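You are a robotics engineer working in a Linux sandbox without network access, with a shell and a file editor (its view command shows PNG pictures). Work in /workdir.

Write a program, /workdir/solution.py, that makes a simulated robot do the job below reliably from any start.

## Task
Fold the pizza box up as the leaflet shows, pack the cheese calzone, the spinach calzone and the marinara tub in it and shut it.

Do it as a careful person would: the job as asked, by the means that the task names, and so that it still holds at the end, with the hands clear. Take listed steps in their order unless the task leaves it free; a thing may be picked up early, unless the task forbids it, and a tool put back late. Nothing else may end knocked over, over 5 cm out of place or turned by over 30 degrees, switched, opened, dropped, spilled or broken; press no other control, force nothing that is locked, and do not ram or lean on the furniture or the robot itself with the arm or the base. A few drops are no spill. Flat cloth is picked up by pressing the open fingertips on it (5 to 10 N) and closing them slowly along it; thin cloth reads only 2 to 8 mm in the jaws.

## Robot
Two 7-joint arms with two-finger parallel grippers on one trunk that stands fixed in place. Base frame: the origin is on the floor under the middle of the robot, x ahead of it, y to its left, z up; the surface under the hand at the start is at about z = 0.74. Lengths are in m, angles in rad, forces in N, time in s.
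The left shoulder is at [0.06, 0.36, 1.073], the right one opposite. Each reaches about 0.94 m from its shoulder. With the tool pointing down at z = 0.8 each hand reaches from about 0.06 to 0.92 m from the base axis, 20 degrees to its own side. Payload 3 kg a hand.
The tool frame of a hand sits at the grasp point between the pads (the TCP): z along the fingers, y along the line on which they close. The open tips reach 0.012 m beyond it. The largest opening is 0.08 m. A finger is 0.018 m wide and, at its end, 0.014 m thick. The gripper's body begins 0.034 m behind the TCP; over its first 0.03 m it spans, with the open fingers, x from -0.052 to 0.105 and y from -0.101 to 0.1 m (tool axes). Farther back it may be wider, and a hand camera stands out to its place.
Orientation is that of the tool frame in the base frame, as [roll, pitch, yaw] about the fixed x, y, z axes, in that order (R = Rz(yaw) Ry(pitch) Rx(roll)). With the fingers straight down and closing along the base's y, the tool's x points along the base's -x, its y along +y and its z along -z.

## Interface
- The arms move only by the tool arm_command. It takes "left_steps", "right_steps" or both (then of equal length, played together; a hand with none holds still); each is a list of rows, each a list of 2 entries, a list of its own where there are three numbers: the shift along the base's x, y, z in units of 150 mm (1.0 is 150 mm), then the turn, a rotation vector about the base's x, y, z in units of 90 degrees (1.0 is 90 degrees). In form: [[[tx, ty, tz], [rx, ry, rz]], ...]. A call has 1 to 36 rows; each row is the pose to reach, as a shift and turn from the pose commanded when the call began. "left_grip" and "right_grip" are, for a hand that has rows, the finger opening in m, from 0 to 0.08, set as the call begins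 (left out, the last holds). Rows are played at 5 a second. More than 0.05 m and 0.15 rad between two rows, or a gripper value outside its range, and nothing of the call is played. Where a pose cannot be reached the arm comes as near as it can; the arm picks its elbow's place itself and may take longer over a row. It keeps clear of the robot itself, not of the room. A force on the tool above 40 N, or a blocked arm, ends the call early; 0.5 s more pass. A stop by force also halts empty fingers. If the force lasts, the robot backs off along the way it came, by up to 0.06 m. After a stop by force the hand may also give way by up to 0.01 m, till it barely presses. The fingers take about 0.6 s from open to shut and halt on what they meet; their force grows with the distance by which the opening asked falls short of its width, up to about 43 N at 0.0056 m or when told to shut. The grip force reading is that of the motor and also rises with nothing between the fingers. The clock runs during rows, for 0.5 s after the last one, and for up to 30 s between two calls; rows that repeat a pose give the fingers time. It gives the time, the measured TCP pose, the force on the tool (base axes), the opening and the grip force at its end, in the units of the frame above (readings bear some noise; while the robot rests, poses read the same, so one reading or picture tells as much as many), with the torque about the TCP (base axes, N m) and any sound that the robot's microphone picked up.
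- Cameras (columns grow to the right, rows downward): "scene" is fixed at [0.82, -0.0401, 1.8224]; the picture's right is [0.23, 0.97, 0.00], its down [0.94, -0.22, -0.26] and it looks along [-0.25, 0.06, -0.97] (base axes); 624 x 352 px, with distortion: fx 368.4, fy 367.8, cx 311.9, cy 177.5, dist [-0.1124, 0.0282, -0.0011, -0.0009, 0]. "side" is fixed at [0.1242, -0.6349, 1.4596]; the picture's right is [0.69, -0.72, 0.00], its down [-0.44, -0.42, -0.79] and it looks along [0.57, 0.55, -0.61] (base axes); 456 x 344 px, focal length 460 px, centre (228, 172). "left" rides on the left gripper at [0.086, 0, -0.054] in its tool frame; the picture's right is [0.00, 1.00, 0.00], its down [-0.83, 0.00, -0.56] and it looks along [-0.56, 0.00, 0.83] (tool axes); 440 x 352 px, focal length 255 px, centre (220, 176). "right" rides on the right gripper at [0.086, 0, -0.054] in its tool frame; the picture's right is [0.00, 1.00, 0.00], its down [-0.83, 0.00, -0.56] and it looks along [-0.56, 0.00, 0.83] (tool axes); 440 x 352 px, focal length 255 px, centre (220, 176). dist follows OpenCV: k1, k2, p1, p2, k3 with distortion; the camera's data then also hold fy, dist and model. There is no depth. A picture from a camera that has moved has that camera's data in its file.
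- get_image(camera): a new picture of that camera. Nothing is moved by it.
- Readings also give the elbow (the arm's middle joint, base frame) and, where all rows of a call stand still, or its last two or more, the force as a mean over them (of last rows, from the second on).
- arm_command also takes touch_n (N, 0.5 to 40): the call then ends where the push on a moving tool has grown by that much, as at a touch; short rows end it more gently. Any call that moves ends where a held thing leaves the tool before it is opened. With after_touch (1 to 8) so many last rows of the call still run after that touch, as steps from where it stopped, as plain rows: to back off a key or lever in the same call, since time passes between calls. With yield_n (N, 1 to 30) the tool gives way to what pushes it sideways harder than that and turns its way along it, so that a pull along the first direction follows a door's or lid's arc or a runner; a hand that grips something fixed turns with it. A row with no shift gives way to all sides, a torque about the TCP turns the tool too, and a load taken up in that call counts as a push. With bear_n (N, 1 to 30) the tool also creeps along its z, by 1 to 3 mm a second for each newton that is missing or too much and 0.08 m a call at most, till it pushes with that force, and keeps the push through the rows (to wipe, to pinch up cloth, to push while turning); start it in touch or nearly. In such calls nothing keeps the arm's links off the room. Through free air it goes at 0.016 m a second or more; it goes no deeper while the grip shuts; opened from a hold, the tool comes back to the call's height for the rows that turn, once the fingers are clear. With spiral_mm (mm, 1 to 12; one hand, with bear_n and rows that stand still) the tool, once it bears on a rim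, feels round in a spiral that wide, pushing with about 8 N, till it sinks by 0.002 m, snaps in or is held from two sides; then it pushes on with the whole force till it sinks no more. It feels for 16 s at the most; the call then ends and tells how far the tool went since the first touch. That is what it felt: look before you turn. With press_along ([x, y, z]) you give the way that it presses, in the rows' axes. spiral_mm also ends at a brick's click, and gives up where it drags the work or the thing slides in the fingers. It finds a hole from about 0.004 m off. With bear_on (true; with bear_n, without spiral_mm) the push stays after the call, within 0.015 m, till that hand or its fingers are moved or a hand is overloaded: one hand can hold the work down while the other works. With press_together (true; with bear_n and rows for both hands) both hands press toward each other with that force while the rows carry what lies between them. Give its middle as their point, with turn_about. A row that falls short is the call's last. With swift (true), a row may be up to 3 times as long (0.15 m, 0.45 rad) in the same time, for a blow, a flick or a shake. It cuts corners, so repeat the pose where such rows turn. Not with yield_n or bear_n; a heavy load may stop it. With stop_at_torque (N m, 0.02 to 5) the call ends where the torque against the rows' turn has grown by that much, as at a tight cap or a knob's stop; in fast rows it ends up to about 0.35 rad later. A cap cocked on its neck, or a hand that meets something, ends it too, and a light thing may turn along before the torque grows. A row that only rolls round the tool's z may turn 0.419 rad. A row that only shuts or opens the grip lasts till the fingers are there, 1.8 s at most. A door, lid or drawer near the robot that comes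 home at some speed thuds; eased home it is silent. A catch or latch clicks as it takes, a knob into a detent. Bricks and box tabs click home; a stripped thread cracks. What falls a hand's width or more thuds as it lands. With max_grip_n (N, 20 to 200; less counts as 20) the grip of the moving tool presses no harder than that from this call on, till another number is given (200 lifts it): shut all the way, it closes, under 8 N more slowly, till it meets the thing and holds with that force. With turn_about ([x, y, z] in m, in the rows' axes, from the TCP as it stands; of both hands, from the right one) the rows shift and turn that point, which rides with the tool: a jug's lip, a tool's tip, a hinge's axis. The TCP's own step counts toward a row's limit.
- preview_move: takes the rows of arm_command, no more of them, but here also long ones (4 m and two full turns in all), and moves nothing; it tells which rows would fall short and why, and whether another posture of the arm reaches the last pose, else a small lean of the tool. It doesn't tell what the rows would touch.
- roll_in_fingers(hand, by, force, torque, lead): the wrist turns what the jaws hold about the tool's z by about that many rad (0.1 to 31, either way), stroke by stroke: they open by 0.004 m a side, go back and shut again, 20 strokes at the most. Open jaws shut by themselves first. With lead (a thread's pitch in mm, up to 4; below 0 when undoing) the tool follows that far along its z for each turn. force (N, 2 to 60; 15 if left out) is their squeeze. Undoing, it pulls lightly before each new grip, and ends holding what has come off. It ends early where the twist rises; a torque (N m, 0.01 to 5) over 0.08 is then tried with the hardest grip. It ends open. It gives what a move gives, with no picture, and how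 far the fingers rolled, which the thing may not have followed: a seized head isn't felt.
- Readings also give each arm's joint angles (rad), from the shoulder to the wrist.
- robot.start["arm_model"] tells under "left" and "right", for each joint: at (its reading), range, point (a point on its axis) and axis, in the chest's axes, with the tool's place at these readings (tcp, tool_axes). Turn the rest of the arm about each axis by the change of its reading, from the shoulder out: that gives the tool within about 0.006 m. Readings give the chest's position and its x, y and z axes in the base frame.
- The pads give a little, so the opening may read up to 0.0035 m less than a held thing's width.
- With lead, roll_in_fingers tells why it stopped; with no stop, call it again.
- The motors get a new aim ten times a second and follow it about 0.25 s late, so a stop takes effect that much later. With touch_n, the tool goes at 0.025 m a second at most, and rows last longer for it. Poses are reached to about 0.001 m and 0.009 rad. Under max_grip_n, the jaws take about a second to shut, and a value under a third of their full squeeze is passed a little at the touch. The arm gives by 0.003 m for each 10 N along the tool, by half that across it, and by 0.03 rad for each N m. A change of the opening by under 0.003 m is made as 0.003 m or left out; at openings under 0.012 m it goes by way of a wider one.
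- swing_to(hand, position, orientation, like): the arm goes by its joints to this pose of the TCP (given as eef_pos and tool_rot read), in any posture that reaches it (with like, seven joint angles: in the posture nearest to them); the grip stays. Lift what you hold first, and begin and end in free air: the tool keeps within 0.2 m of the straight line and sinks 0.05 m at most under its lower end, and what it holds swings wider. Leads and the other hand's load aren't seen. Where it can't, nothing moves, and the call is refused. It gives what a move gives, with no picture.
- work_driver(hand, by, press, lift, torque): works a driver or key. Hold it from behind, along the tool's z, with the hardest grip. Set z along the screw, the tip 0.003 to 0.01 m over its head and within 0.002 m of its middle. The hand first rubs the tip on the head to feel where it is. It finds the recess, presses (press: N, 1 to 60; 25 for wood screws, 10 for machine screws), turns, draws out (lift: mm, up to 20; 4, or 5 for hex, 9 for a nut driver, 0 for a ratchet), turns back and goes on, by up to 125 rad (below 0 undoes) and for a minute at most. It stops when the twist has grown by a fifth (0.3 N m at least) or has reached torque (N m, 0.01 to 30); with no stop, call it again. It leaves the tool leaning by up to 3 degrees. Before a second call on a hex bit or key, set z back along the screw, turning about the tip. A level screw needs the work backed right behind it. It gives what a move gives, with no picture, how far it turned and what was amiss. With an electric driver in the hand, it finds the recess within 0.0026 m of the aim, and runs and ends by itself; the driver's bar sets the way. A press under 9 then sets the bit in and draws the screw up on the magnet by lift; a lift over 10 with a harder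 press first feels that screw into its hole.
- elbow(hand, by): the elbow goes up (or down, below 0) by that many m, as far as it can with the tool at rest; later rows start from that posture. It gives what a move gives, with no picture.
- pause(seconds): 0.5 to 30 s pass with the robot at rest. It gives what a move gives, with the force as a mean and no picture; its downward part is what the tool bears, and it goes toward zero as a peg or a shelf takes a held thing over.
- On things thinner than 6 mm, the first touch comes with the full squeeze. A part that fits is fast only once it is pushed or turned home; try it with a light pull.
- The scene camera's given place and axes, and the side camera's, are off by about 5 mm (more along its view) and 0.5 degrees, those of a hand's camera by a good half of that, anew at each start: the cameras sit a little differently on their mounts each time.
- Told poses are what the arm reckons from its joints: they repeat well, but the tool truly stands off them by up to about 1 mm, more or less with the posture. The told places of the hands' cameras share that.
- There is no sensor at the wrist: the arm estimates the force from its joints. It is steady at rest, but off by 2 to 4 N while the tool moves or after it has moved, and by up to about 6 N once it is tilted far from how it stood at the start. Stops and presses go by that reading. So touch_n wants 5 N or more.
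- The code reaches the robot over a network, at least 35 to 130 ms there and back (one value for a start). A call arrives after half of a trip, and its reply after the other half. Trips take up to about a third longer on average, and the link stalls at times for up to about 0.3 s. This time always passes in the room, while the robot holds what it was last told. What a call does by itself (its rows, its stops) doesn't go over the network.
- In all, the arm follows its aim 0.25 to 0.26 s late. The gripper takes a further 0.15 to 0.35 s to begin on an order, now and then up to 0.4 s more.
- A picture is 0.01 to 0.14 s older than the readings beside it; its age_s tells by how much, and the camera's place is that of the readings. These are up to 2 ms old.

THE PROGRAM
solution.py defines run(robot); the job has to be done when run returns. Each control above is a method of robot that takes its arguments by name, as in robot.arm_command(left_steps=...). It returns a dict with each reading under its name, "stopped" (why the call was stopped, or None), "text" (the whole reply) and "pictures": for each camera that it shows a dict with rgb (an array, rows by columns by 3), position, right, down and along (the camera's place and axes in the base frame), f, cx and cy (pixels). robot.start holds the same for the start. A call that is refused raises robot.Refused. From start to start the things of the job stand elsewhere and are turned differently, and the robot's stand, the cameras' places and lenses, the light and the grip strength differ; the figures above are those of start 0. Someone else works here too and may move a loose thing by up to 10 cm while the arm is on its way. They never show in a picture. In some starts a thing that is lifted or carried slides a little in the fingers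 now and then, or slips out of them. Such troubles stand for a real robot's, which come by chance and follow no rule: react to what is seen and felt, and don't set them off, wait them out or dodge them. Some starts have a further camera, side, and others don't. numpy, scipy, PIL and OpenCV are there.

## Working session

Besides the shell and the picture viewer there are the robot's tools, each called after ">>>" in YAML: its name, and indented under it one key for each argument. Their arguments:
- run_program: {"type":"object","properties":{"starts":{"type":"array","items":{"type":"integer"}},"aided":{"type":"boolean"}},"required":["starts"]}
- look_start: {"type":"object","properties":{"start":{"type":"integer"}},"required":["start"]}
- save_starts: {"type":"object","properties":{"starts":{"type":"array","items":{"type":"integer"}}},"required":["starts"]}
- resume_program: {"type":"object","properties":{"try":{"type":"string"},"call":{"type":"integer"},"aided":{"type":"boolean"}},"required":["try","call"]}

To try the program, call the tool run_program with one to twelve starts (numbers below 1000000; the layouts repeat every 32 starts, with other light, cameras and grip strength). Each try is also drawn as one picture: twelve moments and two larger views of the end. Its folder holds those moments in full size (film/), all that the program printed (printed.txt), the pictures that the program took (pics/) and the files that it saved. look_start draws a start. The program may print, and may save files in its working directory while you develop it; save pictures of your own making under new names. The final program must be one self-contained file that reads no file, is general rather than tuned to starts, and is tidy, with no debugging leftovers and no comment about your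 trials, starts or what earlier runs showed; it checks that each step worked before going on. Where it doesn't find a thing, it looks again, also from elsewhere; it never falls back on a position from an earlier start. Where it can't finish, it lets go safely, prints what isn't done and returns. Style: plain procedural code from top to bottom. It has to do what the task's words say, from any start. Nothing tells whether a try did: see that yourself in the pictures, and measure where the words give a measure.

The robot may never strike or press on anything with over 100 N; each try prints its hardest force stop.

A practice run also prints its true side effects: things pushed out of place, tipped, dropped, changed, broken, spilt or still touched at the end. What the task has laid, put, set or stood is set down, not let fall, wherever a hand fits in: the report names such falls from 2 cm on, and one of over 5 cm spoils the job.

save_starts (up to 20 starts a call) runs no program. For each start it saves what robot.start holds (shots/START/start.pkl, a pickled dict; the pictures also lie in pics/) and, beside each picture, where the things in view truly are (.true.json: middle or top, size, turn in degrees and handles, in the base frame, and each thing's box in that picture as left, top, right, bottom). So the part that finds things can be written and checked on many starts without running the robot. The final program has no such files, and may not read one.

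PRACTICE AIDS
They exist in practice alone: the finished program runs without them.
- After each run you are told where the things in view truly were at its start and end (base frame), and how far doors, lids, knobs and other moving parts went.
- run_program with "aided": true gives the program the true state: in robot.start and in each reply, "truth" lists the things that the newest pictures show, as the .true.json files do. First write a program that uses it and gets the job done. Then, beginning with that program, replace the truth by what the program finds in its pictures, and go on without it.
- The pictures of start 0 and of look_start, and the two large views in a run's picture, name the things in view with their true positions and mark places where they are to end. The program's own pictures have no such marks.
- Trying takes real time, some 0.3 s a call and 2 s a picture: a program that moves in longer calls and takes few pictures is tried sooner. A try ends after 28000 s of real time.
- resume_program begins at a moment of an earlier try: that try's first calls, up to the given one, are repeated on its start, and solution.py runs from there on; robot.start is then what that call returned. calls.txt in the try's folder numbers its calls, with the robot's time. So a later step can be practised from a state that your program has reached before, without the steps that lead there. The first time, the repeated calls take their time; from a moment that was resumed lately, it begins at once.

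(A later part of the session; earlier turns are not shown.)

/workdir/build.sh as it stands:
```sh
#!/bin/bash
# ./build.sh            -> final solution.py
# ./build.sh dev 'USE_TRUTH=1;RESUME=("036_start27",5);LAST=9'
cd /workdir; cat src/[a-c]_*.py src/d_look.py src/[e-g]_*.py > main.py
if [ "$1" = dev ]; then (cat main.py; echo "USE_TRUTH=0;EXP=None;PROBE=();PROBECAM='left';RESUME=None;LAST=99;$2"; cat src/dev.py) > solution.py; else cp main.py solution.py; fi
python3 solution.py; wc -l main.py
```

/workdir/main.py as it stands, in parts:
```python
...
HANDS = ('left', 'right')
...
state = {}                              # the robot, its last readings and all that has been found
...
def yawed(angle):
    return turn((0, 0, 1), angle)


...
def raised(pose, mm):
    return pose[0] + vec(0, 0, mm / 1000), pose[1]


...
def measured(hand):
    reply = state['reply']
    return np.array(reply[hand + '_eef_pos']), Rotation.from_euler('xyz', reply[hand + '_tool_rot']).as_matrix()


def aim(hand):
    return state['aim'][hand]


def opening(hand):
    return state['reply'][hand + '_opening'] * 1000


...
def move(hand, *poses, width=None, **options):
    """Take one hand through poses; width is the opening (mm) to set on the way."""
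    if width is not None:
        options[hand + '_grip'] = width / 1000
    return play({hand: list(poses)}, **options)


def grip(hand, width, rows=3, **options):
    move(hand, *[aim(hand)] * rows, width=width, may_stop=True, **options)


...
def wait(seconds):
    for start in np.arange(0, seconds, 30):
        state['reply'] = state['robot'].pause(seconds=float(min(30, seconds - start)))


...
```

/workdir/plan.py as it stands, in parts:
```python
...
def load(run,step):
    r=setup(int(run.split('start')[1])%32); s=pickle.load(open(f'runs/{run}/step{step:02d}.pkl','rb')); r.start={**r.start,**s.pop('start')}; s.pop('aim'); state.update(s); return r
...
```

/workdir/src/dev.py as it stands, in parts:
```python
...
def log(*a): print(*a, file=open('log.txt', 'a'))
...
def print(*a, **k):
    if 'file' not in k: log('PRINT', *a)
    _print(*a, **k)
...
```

>>> resume_program:
  try: "060_start38"
  call: 41

```text
start 38: the program ran to its end; ended at 733 s after 480 calls; force stops 0; side effects: calzone broken; calzone is still touched; picture: runs/064_start38/film.png
truly, at the start (base frame, m): pizza box middle [0.636, -0.235, 0.741], turned -173.0 degrees; cheese calzone middle [0.504, 0.034, 0.753], turned -98.0 degrees; pizza box inside top [0.636, -0.237, 0.743], turned -173.0 degrees; spinach calzone middle [0.68, 0.045, 0.753], turned 29.0 degrees; marinara tub middle [0.72, 0.232, 0.754], turned 127.0 degrees; pizza box right side middle [0.519, -0.25, 0.741], turned to 0.0 degrees (shut 90.0, open 0.0); pizza box right back ear middle [0.534, -0.371, 0.741], turned to 0.0 degrees (shut 90.0, open 0.0); pizza box right front ear middle [0.504, -0.128, 0.741], turned to -0.0 degrees (shut 90.0, open 0.0); pizza box back wall middle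 [0.651, -0.358, 0.741], turned to -0.0 degrees (shut 90.0, open 0.0); pizza box front wall middle [0.621, -0.113, 0.741], turned to -0.0 degrees (shut 90.0, open 0.0); pizza box wall top middle [0.617, -0.083, 0.741], turned to -0.0 degrees (shut 90.0, open 0.0); pizza box left side middle [0.753, -0.221, 0.741], turned to 0.0 degrees (shut 90.0, open 0.0); pizza box inner wall middle [0.614, -0.054, 0.741], turned to -0.0 degrees (shut 90.0, open 0.0); pizza box right lid wing middle [0.559, -0.491, 0.741], turned to 0.0 degrees (shut 90.0, open 0.0); pizza box left back ear middle [0.768, -0.342, 0.741], turned to 0.0 degrees (shut 90.0, open 0.0); pizza box left front ear middle [0.738, -0.099, 0.741], turned to -0.0 degrees (shut 90.0, open 0.0)
truly, at the end (base frame, m): pizza box middle [0.636, -0.235, 0.741], turned -173.0 degrees; cheese calzone middle [0.504, 0.034, 0.753], turned -98.0 degrees; pizza box inside top [0.636, -0.237, 0.743], turned -173.0 degrees; spinach calzone middle [0.679, 0.042, 0.753], turned 28.0 degrees; marinara tub middle [0.72, 0.232, 0.754], turned 127.0 degrees; pizza box inner wall middle [0.614, -0.054, 0.741], turned to -0.0 degrees (shut 90.0, open 0.0); pizza box wall top middle [0.617, -0.083, 0.741], turned to -0.0 degrees (shut 90.0, open 0.0); pizza box left front ear middle [0.738, -0.099, 0.741], turned to -0.0 degrees (shut 90.0, open 0.0); pizza box front wall middle [0.621, -0.113, 0.741], turned to -0.0 degrees (shut 90.0, open 0.0); pizza box right front ear middle [0.504, -0.128, 0.741], turned to -0.0 degrees (shut 90.0, open 0.0); pizza box left side middle [0.753, -0.221, 0.741], turned to 0.0 degrees (shut 90.0, open 0.0); box leaflet middle [0.893, -0.18, 0.873], turned -89.0 degrees; pizza box right side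 middle [0.519, -0.25, 0.741], turned to 0.0 degrees (shut 90.0, open 0.0); pizza box right lid wing middle [0.559, -0.491, 0.741], turned to 0.0 degrees (shut 90.0, open 0.0); pizza box left back ear middle [0.768, -0.342, 0.741], turned to 0.0 degrees (shut 90.0, open 0.0); pizza box right back ear middle [0.534, -0.371, 0.741], turned to 0.0 degrees (shut 90.0, open 0.0)
truly, parts that move: pizza box right side turns from 90 (shut) to 0 (open) degrees: 0 at the start, 0 to 0 on the way, 0 at the end; pizza box right back ear turns from 90 (shut) to 0 (open) degrees: 0 at the start, 0 to 0 on the way, 0 at the end; pizza box right front ear turns from 90 (shut) to 0 (open) degrees: -0 at the start, -0 to -0 on the way, -0 at the end; pizza box back wall turns from 90 (shut) to 0 (open) degrees: -0 at the start, -0 to -0 on the way, -0 at the end; pizza box front wall turns from 90 (shut) to 0 (open) degrees: -0 at the start, -0 to -0 on the way, -0 at the end; pizza box wall top turns from 90 (shut) to 0 (open) degrees: -0 at the start, -0 to -0 on the way, -0 at the end; pizza box left side turns from 90 (shut) to 0 (open) degrees: 0 at the start, 0 to 0 on the way, 0 at the end; pizza box inner wall turns from 90 (shut) to 0 (open) degrees: -0 at the start, -0 to -0 on the way, -0 at the end
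```

```bash
cd /workdir && grep XX runs/064_start38/log.txt
```

```text
XX 1:44.2:44.8/4>44.8/4 1:44.2:44.6/4>44.6/4 1:44.2:44.6/4>44.6/4 1:44.2:44.2/6S>44.2/6 1:44.2:44.8/2>44.8/3 1:44.2:44.8/4>44.8/4 1:44.2:44.6/4>44.6/4 1:44.2:44.8/4>44.8/4 1:44.2:44.6/4>44.6/4 1:44.2:44.8/5>44.8/5 1:44.2:44.6/4>44.6/4 1:44.2:44.3/7>44.3/6 1:44.2:44.0/7S>44.0/6 1:44.2:44.8/4>45.0/4 1:44.2:44.6/4>44.6/4 1:44.2:39.7/23S>44.3/0!!! 1:43.5:43.4/0>43.4/0 1:42.8:42.6/2>42.7/1 1:42.5:42.6/0>42.6/0 1:41.8:41.8/1>41.9/1 1:41.5:40.5/6>40.5/6!!! 1:41.5:41.8/1>41.8/1 1:41.2:41.4/2>41.4/3 1:40.9:40.3/6>40.3/6 1:40.9:41.1/3>41.1/3 1:40.6:40.3/6>40.3/6 1:40.6:41.0/3>41.0/3 1:40.3:41.0/4>41.0/3 1:40.3:40.8/4>41.0/4 1:40.3:40.8/4>40.8/4 1:40.3:40.8/4>40.8/4 2:40.3:37.0/28S>40.6/0!!! 0:39.6:38.7/6>38.7/6!!! 1:39.6:38.7/6>38.7/6!!! 2:39.6:38.9/6>38.9/7 0:39.9:40.2/1>40.2/1 1:39.6:39.8/3>39.8/3 2:39.3:39.7/4>39.7/3 0:39.3:37.1/34>39.7/1!!! 1:38.6:39.0/2>39.0/1 2:38.3:38.7/3>38.7/3 0:38.3:35.8/32>38.7/1!!! 1:38.0:38.2/3>38.2/3 2:37.7:38.1/3>38.1/3 0:37.7:37.3/6>37.3/6 1:37.7:38.1/3>38.1/3 2:37.4:37.9/4>37.9/3 0:37.4:37.3/6S>37.3/6 1:37.4:38.1/3>38.1/3 2:37.4:37.9/4>37.9/4 0:37.4:34.9/31S>34.9/31!!! 1:37.4:36.8/6>36.8/6 2:37.4:36.8/7>36.8/6 0:37.4:36.8/6>36.8/7 1:37.7:36.8/7>36.8/7!!! 2:38.0:38.1/1>38.1/1 0:37.7:37.0/6>37.0/6 1:37.7:36.8/7>36.8/6!!! 2:37.7:38.2/1>37.8/2 0:37.4:36.8/6>36.8/6 1:37.4:36.8/7>36.8/6 2:37.4:36.8/7>36.8/7 0:37.7:37.8/1>37.9/2 1:37.4:36.8/6>36.8/6 2:37.4:36.8/7>36.8/6 0:37.4:36.8/6>36.8/6 1:37.4:36.8/6>36.8/7 2:37.7:36.8/7>36.8/6!!! 0:37.7:36.8/6>36.8/6!!! 1:37.7:36.8/6>36.8/6!!! 2:37.7:38.2/1>37.8/2 0:37.4:36.6/6>36.6/6 1:37.4:37.0/7>36.8/7 2:37.7:37.0/6>37.0/6 0:37.7:37.0/6>37.0/6 1:37.7:36.8/6>36.8/7!!! 2:38.0:38.1/2>38.1/1 0:37.7:36.8/6>36.8/6!!! 1:37.7:37.0/7>37.0/7 2:38.0:38.1/0>38.1/1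 0:37.7:37.0/6>37.0/6 1:37.7:37.0/6>37.0/6 2:37.7:37.0/7>37.0/6 0:37.7:37.0/7>37.0/6 1:37.7:37.0/6>37.0/7 2:38.0:38.2/1>38.2/2 0:37.7:37.8/2>37.8/2 1:37.4:37.0/6>37.0/6 2:37.4:37.0/7>37.0/6 0:37.4:37.0/7>37.0/6 1:37.4:37.0/6>37.0/6 2:37.4:37.8/3>37.8/3 0:37.4:37.0/7>37.0/6 1:37.4:37.6/3>37.6/3 2:37.1:37.4/4>37.4/3 0:37.1:36.8/7>36.8/6 1:37.1:37.4/3>37.4/3 2:37.1:37.0/6>37.0/6 0:37.1:37.6/2>37.6/3 1:36.8:37.4/4>37.4/3 2:36.8:37.4/4>37.4/5 0:36.8:37.3/3>37.3/4 1:36.8:34.6/31S>34.6/30!!! 2:36.8:37.3/4>37.3/3 0:36.8:36.6/6>36.6/6 1:36.8:37.4/4>37.4/4 2:36.8:37.3/3>37.3/3 0:36.8:36.6/7S>36.6/6 1:36.8:37.1/2>37.1/3 2:36.5:37.0/3>37.0/4 0:36.5:37.0/4>37.0/3 1:36.5:34.1/32S>33.9/32!!! 2:36.5:36.6/3>36.6/3 0:36.5:36.0/6>35.8/6 1:36.5:36.2/6S>36.2/7 2:36.8:36.2/6>36.2/6 0:36.8:36.2/6>36.0/6 1:36.8:36.0/6>36.0/6 2:36.8:36.0/6>36.0/7 0:37.1:37.3/1>37.3/1
XX {'M0': (6, 30), 'M1': (9, 60), 'M2': (2, 30)}
```

```bash
cd /workdir
cat > exp.py <<'E'
state['aim']={h:measured(h) for h in HANDS}
home=aim('left')
def ff(): return state['reply']['left_finger_force']
def now(): return '%.1f/%.0f'%(opening('left'),ff())+('S' if state['reply']['stopped'] else '')
w0=46.4; events=0
for k in range(22):
    s=(-1)**k; w=w0; seq=[]
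    move('left',(home[0]+home[1][:,1]*0.001*s,yawed(1.5*s)@home[1]),width=w+12,may_stop=True)
    for n in range(20):
        grip('left',w+4,rows=1); grip('left',w,rows=1); f0=ff(); wait(0.5); f1=ff(); wait(0.5); f2=ff()
        ev=max(f0,f1,f2)>18; events+=ev
        seq.append('%.1f:%.0f,%.1f,%.1f'%(w,f0,f1,f2)+'!!!'*ev)
        if min(f1,f2)>=2.2: break
        w-=0.4 if f1+f2<1.2 else 0.1
    o=opening('left'); move('left',raised(aim('left'),8),may_stop=True); a=now(); move('left',raised(aim('left'),-8),may_stop=True)
    log('XX',n+1,*seq[-4:],'op%.1f'%o,'lift',a)
    w0=min(46.4,w+0.8+0.1*(k%4))
log('XX events',events)
LAST=-1
E
./build.sh dev 'RESUME=["060_start38",1];EXP="exp.py"'
```

```text
1627 main.py
```

>>> resume_program:
  try: "060_start38"
  call: 41

```text
start 38: the program ran to its end; ended at 781 s after 566 calls; force stops 0; side effects: calzone broken; calzone is still touched; picture: runs/065_start38/film.png
truly, at the start (base frame, m): pizza box middle [0.636, -0.235, 0.741], turned -173.0 degrees; cheese calzone middle [0.504, 0.034, 0.753], turned -98.0 degrees; pizza box inside top [0.636, -0.237, 0.743], turned -173.0 degrees; spinach calzone middle [0.68, 0.045, 0.753], turned 29.0 degrees; marinara tub middle [0.72, 0.232, 0.754], turned 127.0 degrees; pizza box right side middle [0.519, -0.25, 0.741], turned to 0.0 degrees (shut 90.0, open 0.0); pizza box right back ear middle [0.534, -0.371, 0.741], turned to 0.0 degrees (shut 90.0, open 0.0); pizza box right front ear middle [0.504, -0.128, 0.741], turned to -0.0 degrees (shut 90.0, open 0.0); pizza box back wall middle [0.651, -0.358, 0.741], turned to -0.0 degrees (shut 90.0, open 0.0); pizza box front wall middle [0.621, -0.113, 0.741], turned to -0.0 degrees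 (shut 90.0, open 0.0); pizza box wall top middle [0.617, -0.083, 0.741], turned to -0.0 degrees (shut 90.0, open 0.0); pizza box left side middle [0.753, -0.221, 0.741], turned to 0.0 degrees (shut 90.0, open 0.0); pizza box inner wall middle [0.614, -0.054, 0.741], turned to -0.0 degrees (shut 90.0, open 0.0); pizza box right lid wing middle [0.559, -0.491, 0.741], turned to 0.0 degrees (shut 90.0, open 0.0); pizza box left back ear middle [0.768, -0.342, 0.741], turned to 0.0 degrees (shut 90.0, open 0.0); pizza box left front ear middle [0.738, -0.099, 0.741], turned to -0.0 degrees (shut 90.0, open 0.0)
truly, at the end (base frame, m): pizza box middle [0.636, -0.235, 0.741], turned -173.0 degrees; cheese calzone middle [0.504, 0.034, 0.753], turned -98.0 degrees; pizza box inside top [0.636, -0.237, 0.743], turned -173.0 degrees; spinach calzone middle [0.677, 0.041, 0.753], turned 28.0 degrees; marinara tub middle [0.72, 0.232, 0.754], turned 127.0 degrees; pizza box inner wall middle [0.614, -0.054, 0.741], turned to -0.0 degrees (shut 90.0, open 0.0); pizza box wall top middle [0.617, -0.083, 0.741], turned to -0.0 degrees (shut 90.0, open 0.0); pizza box left front ear middle [0.738, -0.099, 0.741], turned to -0.0 degrees (shut 90.0, open 0.0); pizza box front wall middle [0.621, -0.113, 0.741], turned to -0.0 degrees (shut 90.0, open 0.0); pizza box right front ear middle [0.504, -0.128, 0.741], turned to -0.0 degrees (shut 90.0, open 0.0); pizza box left side middle [0.753, -0.221, 0.741], turned to 0.0 degrees (shut 90.0, open 0.0); box leaflet middle [0.893, -0.18, 0.873], turned -89.0 degrees; pizza box right side middle [0.519, -0.25, 0.741], turned to 0.0 degrees (shut 90.0, open 0.0); pizza box right lid wing middle [0.559, -0.491, 0.741], turned to 0.0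 degrees (shut 90.0, open 0.0); pizza box left back ear middle [0.768, -0.342, 0.741], turned to 0.0 degrees (shut 90.0, open 0.0); pizza box right back ear middle [0.534, -0.371, 0.741], turned to 0.0 degrees (shut 90.0, open 0.0)
truly, parts that move: pizza box right side turns from 90 (shut) to 0 (open) degrees: 0 at the start, 0 to 0 on the way, 0 at the end; pizza box right back ear turns from 90 (shut) to 0 (open) degrees: 0 at the start, 0 to 0 on the way, 0 at the end; pizza box right front ear turns from 90 (shut) to 0 (open) degrees: -0 at the start, -0 to -0 on the way, -0 at the end; pizza box back wall turns from 90 (shut) to 0 (open) degrees: -0 at the start, -0 to -0 on the way, -0 at the end; pizza box front wall turns from 90 (shut) to 0 (open) degrees: -0 at the start, -0 to -0 on the way, -0 at the end; pizza box wall top turns from 90 (shut) to 0 (open) degrees: -0 at the start, -0 to -0 on the way, -0 at the end; pizza box left side turns from 90 (shut) to 0 (open) degrees: 0 at the start, 0 to 0 on the way, 0 at the end; pizza box inner wall turns from 90 (shut) to 0 (open) degrees: -0 at the start, -0 to -0 on the way, -0 at the end
```

```bash
cd /workdir && grep XX $(ls -d runs/*|tail -1)/log.txt
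```

```text
XX 5 46.0:0,0.4,0.7 45.6:2,1.8,1.4 45.5:1,0.8,0.8 45.4:5,5.7,5.8 op44.5 lift 44.5/5
XX 6 45.7:1,0.3,1.0 45.6:0,0.4,0.4 45.2:2,1.5,2.1 45.1:6,5.9,5.4 op44.2 lift 44.2/6
XX 4 46.0:0,0.6,0.2 45.6:2,1.2,1.5 45.5:1,0.4,0.5 45.1:2,2.2,2.9 op45.3 lift 45.3/2
XX 5 45.7:2,1.2,1.2 45.6:1,0.7,0.4 45.2:2,1.9,1.8 45.1:5,5.5,5.6 op44.2 lift 44.2/6
XX 11 44.0:1,1.0,0.4 43.9:1,0.6,0.5 43.5:2,1.2,1.9 43.4:5,6.0,5.6 op42.4 lift 42.4/6
XX 4 44.2:0,0.1,0.1 43.8:2,1.5,1.4 43.7:0,0.8,1.1 43.6:5,5.9,5.1 op42.6 lift 42.6/6
XX 14 41.7:0,0.3,0.2 41.3:0,0.0,0.0 40.9:1,1.6,1.1 40.8:6,6.0,6.4 op39.8 lift 39.8/6
XX 5 41.4:2,1.4,1.5 41.3:1,0.9,0.6 41.2:0,1.1,1.0 41.1:6,5.9,5.3 op40.2 lift 40.0/6
XX 7 41.3:1,1.0,1.1 41.2:1,0.7,0.0 40.8:2,1.9,2.1 40.7:6,5.6,5.0 op39.8 lift 39.8/6
XX 3 41.5:0,0.0,0.0 41.1:1,1.4,1.2 41.0:6,5.7,5.8 op39.8 lift 39.8/6
XX 4 41.9:0,0.4,0.2 41.5:0,0.1,0.1 41.1:1,1.1,0.9 41.0:6,6.6,6.2 op40.0 lift 40.0/6
XX 5 41.6:0,0.0,0.1 41.2:1,0.8,1.3 41.1:1,0.6,0.7 41.0:6,5.5,5.6 op39.8 lift 39.8/5
XX 5 41.7:0,0.0,0.1 41.3:1,1.5,1.7 41.2:1,0.7,0.5 41.1:6,5.6,5.8 op40.2 lift 40.2/6
XX 4 41.9:0,0.1,0.0 41.5:1,1.3,1.3 41.4:1,0.9,0.2 41.0:3,2.2,2.5 op41.0 lift 41.0/3
XX 4 41.9:0,0.0,0.0 41.5:0,0.0,0.0 41.1:1,1.0,1.2 41.0:6,5.9,5.5 op40.0 lift 40.0/6
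XX 5 41.6:0,0.0,0.0 41.2:0,1.3,1.3 41.1:1,0.9,0.9 41.0:6,5.0,5.0 op40.0 lift 40.0/6
XX 5 41.7:0,0.2,0.1 41.3:1,1.6,1.0 41.2:0,0.8,0.9 41.1:6,5.2,5.8 op40.0 lift 40.0/6
XX 4 41.9:0,0.3,0.2 41.5:0,0.0,0.1 41.1:1,1.4,1.5 41.0:6,6.3,6.0 op40.0 lift 40.0/6
XX 8 41.2:0,0.6,0.4 40.8:2,1.8,1.9 40.7:1,1.1,0.9 40.6:6,5.7,5.8 op39.7 lift 39.7/6
XX 6 40.8:1,0.9,1.1 40.7:0,0.4,0.2 40.3:1,1.3,1.5 40.2:6,5.8,6.0 op39.2 lift 39.2/6
XX 6 40.5:2,1.8,1.4 40.4:0,0.5,0.4 40.0:1,1.7,1.4 39.9:6,5.5,5.4 op39.0 lift 39.0/6
XX 5 40.3:1,1.5,1.2 40.2:0,0.5,0.2 39.8:1,1.5,1.7 39.7:6,6.0,5.7 op38.7 lift 38.7/6
XX events 0
```

```bash
cd /workdir && f=runs/065_start38/log.txt; awk '/XX/{n++; print "XX"; next} n>=3 && n<=6' $f | sed -E 's/^\[([0-9]+)\].* op([^ ]*)(.{0,20}).*/\2\3/' | tr '\n' ' ' | sed 's/XX/\nXX/g'; echo; awk '/XX/{n++; print "XX"; next} n>=17 && n<=19' $f | sed -E 's/^\[([0-9]+)\].* op([^ ]*)(.{0,20}).*/\2\3/' | tr '\n' ' ' | sed 's/XX/\nXX/g'
```

```text
XX 
XX 
XX 58.2/0.0 50.2/0.2 46.2/0.0 49.3/0.1 45.6/1.7 49.6/0.0 45.8/0.9 48.8/0.1 45.1/2.3 49.3/0.0 44.2/5.4 44.2/5.8 44.2/5.4 
XX 58.2/0.1 50.2/0.0 46.2/0.0 50.2/0.0 46.2/0.0 49.3/0.0 45.4/0.7 49.4/0.1 44.8/0.1 48.8/0.0 44.8/0.0 48.8/0.0 44.8/0.1 47.8/0.1 43.8/1.1 47.8/0.1 44.2/0.8 48.2/0.0 44.2/1.3 47.2/0.1 43.5/1.8 47.7/0.0 42.4/5.3 42.4/5.6 42.4/5.9 
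XX 56.3/0.0 48.3/0.1 44.5/0.0 47.4/0.0 43.7/1.9 47.7/0.0 43.8/0.5 47.8/0.0 42.6/5.3 42.6/5.6 42.6/5.9 
XX 56.5/0.1 48.5/0.1 44.5/0.2 48.5/0.1 44.5/0.1 47.5/0.1 43.8/1.3 47.8/0.2 43.5/0.1 47.5/0.1 43.5/0.0 46.6/0.0 42.7/1.8 46.7/0.2 42.9/1.2 46.9/0.1 42.2/0.3 46.2/0.1 42.4/0.7 45.4/0.1 41.8/1.8 45.8/0.0 41.8/0.0 45.8/0.1 41.8/0.0 44.6/0.1 41.1/1.2 45.1/0.0 39.8/6.0 39.8/5.6 39.8/5.9 
XX 
XX 
XX 
XX 
XX 
XX 
XX 
XX 
XX 
XX 
XX 
XX 
XX 
XX 
XX 
XX 
XX 

XX 
XX 
XX 
XX 
XX 
XX 
XX 
XX 
XX 
XX 
XX 
XX 
XX 
XX 
XX 
XX 
XX 54.1/0.1 46.1/0.1 41.9/0.1 46.1/0.0 41.9/0.0 45.0/0.0 41.3/1.1 45.3/0.0 40.0/5.8 40.0/6.2 40.0/5.8 
XX 54.1/0.1 46.1/0.1 41.9/0.5 45.0/0.0 41.3/1.4 45.3/0.1 41.4/1.2 45.4/0.1 41.6/0.3 45.6/0.1 41.3/0.0 44.3/0.2 40.8/2.1 44.6/0.0 41.0/1.1 45.0/0.2 39.7/6.0 39.7/5.6 39.7/5.8 
XX 53.8/0.1 45.8/0.0 41.8/0.1 45.8/0.1 41.8/0.1 44.6/0.1 41.0/0.9 45.0/0.1 41.1/0.1 44.2/0.0 40.3/1.2 44.5/0.1 39.2/5.9 39.2/6.1 39.2/6.1 
XX 
XX 
XX 
XX 
```

```bash
cd /workdir
cat > t9.py <<'E'
import re,glob,pickle,numpy as np,os
rows=[]
for d in sorted(glob.glob('runs/05[79]*')+glob.glob('runs/060*')+glob.glob('runs/06[6-9]*')+glob.glob('runs/07*')):
    if not os.path.exists(d+'/looks'): continue
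    L=open(d+'/log.txt').read().split('\n'); looks=[pickle.load(open(f,'rb')) for f in sorted(glob.glob(d+'/looks/*.pkl'))]
    for i,l in enumerate(L):
        if re.match(r'\[\d+\] squeeze',l) and 'squeeze' not in L[i-1]:
            c=int(l[1:l.index(']')]); q=[x for x in looks if x['call']<c]
            if not q: continue
            q=q[-1]; x,y,yaw=q['state']['box']; p=np.array([float(v) for v in re.search(r'[LR]\(([^)]*)\)',l).group(1).split()])
            a=np.radians(yaw); w=np.array([x,y])+np.array([[np.cos(a),-np.sin(a)],[np.sin(a),np.cos(a)]])@p[:2]/1000
            k,t=min(((k,t) for k,t in q['T'].items() if 'calz' in k or 'tub' in k),key=lambda e:np.linalg.norm(w-e[1]['centre'][:2]))
            if 'tub' in k: continue
            b=np.radians(t['yaw']); u=np.array([np.cos(b),np.sin(b)]); v=np.array([-u[1],u[0]]); o=(w-t['centre'][:2])*1000
            ty=q['tool'][1][:2,1]; tw=np.degrees(np.arctan2(ty@u,abs(ty@v))); res=[]; j=i
            while 'squeeze' in L[j]: j+=1
            res=[re.search(r'op(\S+)',L[m]).group(1) for m in range(i+2,j,2)][:3]+['|',re.search(r'op(\S+)',L[j]).group(1) if 'op' in L[j] else '']
            rows.append((k[:2],f"{d[5:]:12s} {k[:2]} along {o@u:5.1f} across {o@v:5.1f} flip {int(np.sign(ty@v)):2d} tw {tw:4.0f} z {p[2]:.1f} "+' '.join(res)))
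for k,r in sorted(rows,key=lambda r:r[0]): print(r)
E
python3 t9.py
```

```text
057_start1   ch along   2.2 across   0.3 flip -1 tw    0 z 17.0 45.6/5.2 | 45.6/4.5
057_start21  ch along  -0.8 across  -1.6 flip  1 tw    0 z 16.6 45.8/3.8 | 45.8/3.3
057_start21  ch along  -1.4 across  -0.6 flip  1 tw    0 z 16.2 44.7/0.0 42.6/0.1 41.8/0.1 | 
057_start21  ch along  -1.1 across  -0.4 flip  1 tw    2 z 16.1 45.8/5.8 | 45.8/5.4
057_start4   ch along   0.5 across  -0.3 flip -1 tw   -1 z 16.3 45.6/5.5 | 45.6/4.9
057_start4   ch along  -2.2 across   0.3 flip  1 tw   -1 z 17.1 45.4/7.9 | 45.4/8.2
059_start10  ch along  -0.7 across  -2.0 flip  1 tw   -2 z 16.3 45.3/14.8 | 45.6/5.0
059_start10  ch along   1.4 across  -0.4 flip -1 tw    1 z 15.7 45.6/4.8 | 45.6/5.2
059_start19  ch along   1.3 across  -1.5 flip -1 tw   -0 z 16.9 45.5/6.0 | 45.5/5.9
059_start31  ch along  -0.9 across   0.7 flip  1 tw   -1 z 17.8 45.6/3.9 | 45.6/3.8
059_start31  ch along  -1.8 across   0.4 flip  1 tw   -1 z 17.2 45.6/4.3 | 45.6/3.9
059_start32  ch along   0.0 across  -1.9 flip -1 tw   -1 z 16.0 45.6/4.6 | 45.6/4.7
059_start33  ch along   0.3 across  -0.1 flip -1 tw    0 z 16.6 45.6/7.2 | 45.6/8.1
059_start33  ch along  -0.6 across  -0.4 flip -1 tw    1 z 16.4 45.6/5.7 | 45.6/5.1
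060_start15  ch along  -1.6 across   0.8 flip  1 tw   -0 z 15.7 45.6/6.6 | 45.6/7.4
060_start15  ch along  -2.5 across   0.1 flip  1 tw    0 z 17.0 45.2/9.0 | 45.2/8.5
060_start15  ch along   1.0 across   0.1 flip -1 tw    0 z 15.8 45.6/5.2 | 45.6/5.0
060_start16  ch along  -1.0 across  -0.2 flip  1 tw   -0 z 18.0 45.8/2.5 | 45.8/2.9
060_start16  ch along   0.7 across   0.3 flip -1 tw   -2 z 16.7 46.0/2.5 | 46.0/2.2
060_start38  ch along   1.8 across  -0.4 flip -1 tw   -2 z 15.9 45.4/6.4 | 45.4/6.1
060_start38  ch along   2.4 across  -0.3 flip -1 tw    1 z 16.5 45.4/6.4 | 45.4/6.2
060_start38  ch along  -0.4 across  -0.4 flip  1 tw    0 z 17.1 45.4/7.0 | 45.4/5.9
060_start44  ch along   1.0 across  -2.2 flip -1 tw    0 z 16.5 45.3/12.1 | 45.5/6.3
060_start56  ch along  -1.6 across  -0.1 flip  1 tw    1 z 16.3 45.5/9.6 | 45.8/2.9
060_start7   ch along  -0.9 across  -1.2 flip  1 tw    0 z 16.8 45.6/6.6 | 45.6/6.4
060_start7   ch along  -1.6 across  -0.7 flip  1 tw    1 z 16.7 45.6/4.4 | 45.6/4.5
057_start1   sp along   1.4 across  -0.7 flip  1 tw    2 z 17.1 44.4/5.0 | 44.4/4.8
057_start21  sp along  -2.9 across  -0.4 flip  1 tw    0 z 17.2 44.9/2.3 44.3/4.1 | 44.3/4.5
057_start21  sp along  -0.6 across  -1.4 flip  1 tw   -2 z 17.5 42.4/19.4 | 42.4/19.5
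057_start4   sp along   0.2 across   0.3 flip -1 tw   34 z 23.4 44.9/0.4 40.9/23.0 43.7/4.0 | 43.7/3.9
057_start4   sp along  -1.7 across  -0.7 flip  1 tw    2 z 17.2 43.7/5.0 | 43.8/4.7
059_start10  sp along  -2.0 across   1.1 flip  1 tw    1 z 17.7 45.0/2.7 43.8/13.5 | 41.1/26.0
059_start10  sp along   0.1 across   0.7 flip -1 tw    0 z 16.5 45.6/0.1 43.5/3.6 | 43.5/3.7
059_start19  sp along  -0.7 across  -1.2 flip  1 tw   -1 z 16.6 41.3/18.2 43.5/2.3 39.8/20.2 | 39.8/19.6
059_start31  sp along   1.2 across   0.0 flip -1 tw   -0 z 20.3 44.6/3.3 | 44.6/3.9
059_start31  sp along   1.7 across  -0.1 flip -1 tw   -1 z 16.6 42.2/19.0 | 42.2/19.9
059_start32  sp along  -2.1 across  -1.4 flip  1 tw    0 z 16.6 46.8/0.1 | 44.8/2.9
059_start33  sp along  -0.9 across  -0.6 flip  1 tw   -0 z 17.0 44.8/3.1 | 44.8/3.0
059_start33  sp along  -0.7 across  -1.1 flip  1 tw    1 z 16.4 44.1/6.0 | 44.1/6.3
060_start15  sp along   1.1 across  -0.9 flip -1 tw   -0 z 17.0 44.8/3.4 | 44.8/3.0
060_start15  sp along  -1.5 across  -1.2 flip  1 tw    0 z 17.4 44.8/2.9 | 44.8/2.5
060_start16  sp along  -2.2 across  -0.5 flip  1 tw   -0 z 16.9 43.9/7.5 | 43.9/7.1
060_start16  sp along  -3.2 across  -0.7 flip  1 tw   -3 z 16.1 42.4/19.3 | 42.4/19.3
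060_start38  sp along  -1.9 across  -0.9 flip  1 tw   -0 z 16.9 45.0/3.1 | 45.0/3.0
060_start38  sp along   1.7 across  -0.9 flip -1 tw    1 z 16.3 43.8/6.8 | 43.8/6.5
060_start44  sp along   0.7 across  -0.4 flip -1 tw    1 z 17.9 41.4/20.8 43.7/3.1 | 43.7/2.6
060_start44  sp along  -1.1 across   0.2 flip  1 tw   -1 z 16.7 44.6/0.4 44.2/2.0 40.3/21.9 | 40.0/22.1
060_start56  sp along   2.1 across   0.7 flip -1 tw   -1 z 16.9 45.2/1.8 42.6/19.6 | 41.5/16.9
060_start56  sp along   1.5 across  -0.3 flip -1 tw   -0 z 16.0 44.7/0.0 | 44.7/0.5
060_start56  sp along   0.6 across  -0.4 flip -1 tw   -2 z 20.2 44.7/0.6 | 44.7/0.1
060_start7   sp along   0.6 across  -1.7 flip -1 tw    0 z 21.1 44.6/4.1 | 44.6/4.3
060_start7   sp along   1.2 across  -1.1 flip -1 tw   -1 z 16.3 44.4/0.1 44.4/0.0 40.3/0.2 | 
060_start7   sp along   0.3 across  -0.1 flip -1 tw    0 z 15.8 44.2/5.9 | 44.2/5.7
```

```bash
cd /workdir
cat > exp.py <<'E'
state['aim']={h:measured(h) for h in HANDS}
home=aim('left')
def ff(): return state['reply']['left_finger_force']
V=[(20,5,1),(20,3.2,6),(20,12,6),(200,3.2,6),(200,12,6),(20,5,6)]
w=44.3; out={v:[] for v in V}; rng=np.random.default_rng(1); last=None
for k in range(240):
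    v=V[rng.integers(len(V))]; s=(-1)**k
    move('left',(home[0]+home[1][:,1]*0.0007*s,yawed(1*s)@home[1]),width=w+17,may_stop=True,max_grip_n=v[0])
    grip('left',w+v[1],rows=1); grip('left',w,rows=v[2]); f0=ff(); S=bool(state['reply']['stopped']); o=opening('left'); wait(0.6); f=ff()
    ev=max(f0,f)>10
    out[v].append(('E%.0f'%max(f0,f) if ev else 'S' if S else '%.0f'%f))
    if ev and f<2.5: w-=1.0
    elif f<1: w-=0.6
    elif f<2.5: w-=0.3
    elif 7<f<10: w+=0.3
    if w<27: break
for v in V: log('XX',v,len(out[v]),' '.join(out[v]))
log('XX',k,w)
LAST=-1
E
./build.sh dev 'RESUME=["060_start38",1];EXP="exp.py"'
```

```text
1627 main.py
```

>>> resume_program:
  try: "060_start38"
  call: 41

```text
start 38: the program ran to its end; ended at 1433 s after 960 calls; force stops 0; side effects: calzone is still touched; picture: runs/066_start38/film.png
truly, at the start (base frame, m): pizza box middle [0.636, -0.235, 0.741], turned -173.0 degrees; cheese calzone middle [0.504, 0.034, 0.753], turned -98.0 degrees; pizza box inside top [0.636, -0.237, 0.743], turned -173.0 degrees; spinach calzone middle [0.68, 0.045, 0.753], turned 29.0 degrees; marinara tub middle [0.72, 0.232, 0.754], turned 127.0 degrees; pizza box right side middle [0.519, -0.25, 0.741], turned to 0.0 degrees (shut 90.0, open 0.0); pizza box right back ear middle [0.534, -0.371, 0.741], turned to 0.0 degrees (shut 90.0, open 0.0); pizza box right front ear middle [0.504, -0.128, 0.741], turned to -0.0 degrees (shut 90.0, open 0.0); pizza box back wall middle [0.651, -0.358, 0.741], turned to -0.0 degrees (shut 90.0, open 0.0); pizza box front wall middle [0.621, -0.113, 0.741], turned to -0.0 degrees (shut 90.0, open 0.0); pizza box wall top middle [0.617, -0.083, 0.741], turned to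 -0.0 degrees (shut 90.0, open 0.0); pizza box left side middle [0.753, -0.221, 0.741], turned to 0.0 degrees (shut 90.0, open 0.0); pizza box inner wall middle [0.614, -0.054, 0.741], turned to -0.0 degrees (shut 90.0, open 0.0); pizza box right lid wing middle [0.559, -0.491, 0.741], turned to 0.0 degrees (shut 90.0, open 0.0); pizza box left back ear middle [0.768, -0.342, 0.741], turned to 0.0 degrees (shut 90.0, open 0.0); pizza box left front ear middle [0.738, -0.099, 0.741], turned to -0.0 degrees (shut 90.0, open 0.0)
truly, at the end (base frame, m): pizza box middle [0.636, -0.235, 0.741], turned -173.0 degrees; cheese calzone middle [0.504, 0.034, 0.753], turned -98.0 degrees; pizza box inside top [0.636, -0.237, 0.743], turned -173.0 degrees; spinach calzone middle [0.675, 0.04, 0.753], turned 29.0 degrees; marinara tub middle [0.72, 0.232, 0.754], turned 127.0 degrees; pizza box inner wall middle [0.614, -0.054, 0.741], turned to -0.0 degrees (shut 90.0, open 0.0); pizza box wall top middle [0.617, -0.083, 0.741], turned to -0.0 degrees (shut 90.0, open 0.0); pizza box left front ear middle [0.738, -0.099, 0.741], turned to -0.0 degrees (shut 90.0, open 0.0); pizza box front wall middle [0.621, -0.113, 0.741], turned to -0.0 degrees (shut 90.0, open 0.0); pizza box right front ear middle [0.504, -0.128, 0.741], turned to -0.0 degrees (shut 90.0, open 0.0); pizza box left side middle [0.753, -0.221, 0.741], turned to 0.0 degrees (shut 90.0, open 0.0); box leaflet middle [0.893, -0.18, 0.873], turned -89.0 degrees; pizza box right side middle [0.519, -0.25, 0.741], turned to 0.0 degrees (shut 90.0, open 0.0); pizza box right lid wing middle [0.559, -0.491, 0.741], turned to 0.0 degrees (shut 90.0, open 0.0); pizza box left back ear middle [0.768, -0.342, 0.741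], turned to 0.0 degrees (shut 90.0, open 0.0); pizza box right back ear middle [0.534, -0.371, 0.741], turned to 0.0 degrees (shut 90.0, open 0.0)
truly, parts that move: pizza box right side turns from 90 (shut) to 0 (open) degrees: 0 at the start, 0 to 0 on the way, 0 at the end; pizza box right back ear turns from 90 (shut) to 0 (open) degrees: 0 at the start, 0 to 0 on the way, 0 at the end; pizza box right front ear turns from 90 (shut) to 0 (open) degrees: -0 at the start, -0 to -0 on the way, -0 at the end; pizza box back wall turns from 90 (shut) to 0 (open) degrees: -0 at the start, -0 to -0 on the way, -0 at the end; pizza box front wall turns from 90 (shut) to 0 (open) degrees: -0 at the start, -0 to -0 on the way, -0 at the end; pizza box wall top turns from 90 (shut) to 0 (open) degrees: -0 at the start, -0 to -0 on the way, -0 at the end; pizza box left side turns from 90 (shut) to 0 (open) degrees: 0 at the start, 0 to 0 on the way, 0 at the end; pizza box inner wall turns from 90 (shut) to 0 (open) degrees: -0 at the start, -0 to -0 on the way, -0 at the end
```

```bash
cd /workdir && grep XX $(ls -d runs/*|tail -1)/log.txt
```

```text
XX (20, 5, 1) 39 2 3 5 5 0 3 E31 3 5 0 6 6 S 4 4 0 6 3 7 3 4 4 4 3 4 4 4 4 4 6 E34 E34 6 S 4 6 4 3 S
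XX (20, 3.2, 6) 38 3 4 3 4 6 2 4 4 4 3 4 7 4 6 S 3 S 6 4 3 4 4 4 E34 5 3 3 4 4 5 5 4 4 3 4 4 2 4
XX (20, 12, 6) 41 3 4 4 S 5 7 0 S E32 3 E32 3 S 4 E33 3 4 S 3 7 4 4 4 5 4 5 4 E34 7 4 4 4 4 6 E34 E34 3 3 4 6 0
XX (200, 3.2, 6) 35 0 4 4 E11 E30 S 4 3 2 4 S 3 3 6 S E33 7 5 5 4 4 4 4 4 4 4 4 4 E34 E34 E33 E34 E33 3 4
XX (200, 12, 6) 44 1 6 4 4 E26 6 4 4 2 E32 4 4 4 3 4 4 S 4 4 S 7 7 7 4 4 4 4 4 4 S E34 2 4 5 4 4 4 E34 E35 S S E34 E33 3
XX (20, 5, 6) 43 0 0 3 4 S 3 4 3 4 3 0 4 4 E33 E32 3 3 4 3 0 3 4 4 5 4 4 4 4 4 5 4 E33 3 2 3 S E33 E34 4 3 3 E33 4
XX 239 34.399999999999984
```

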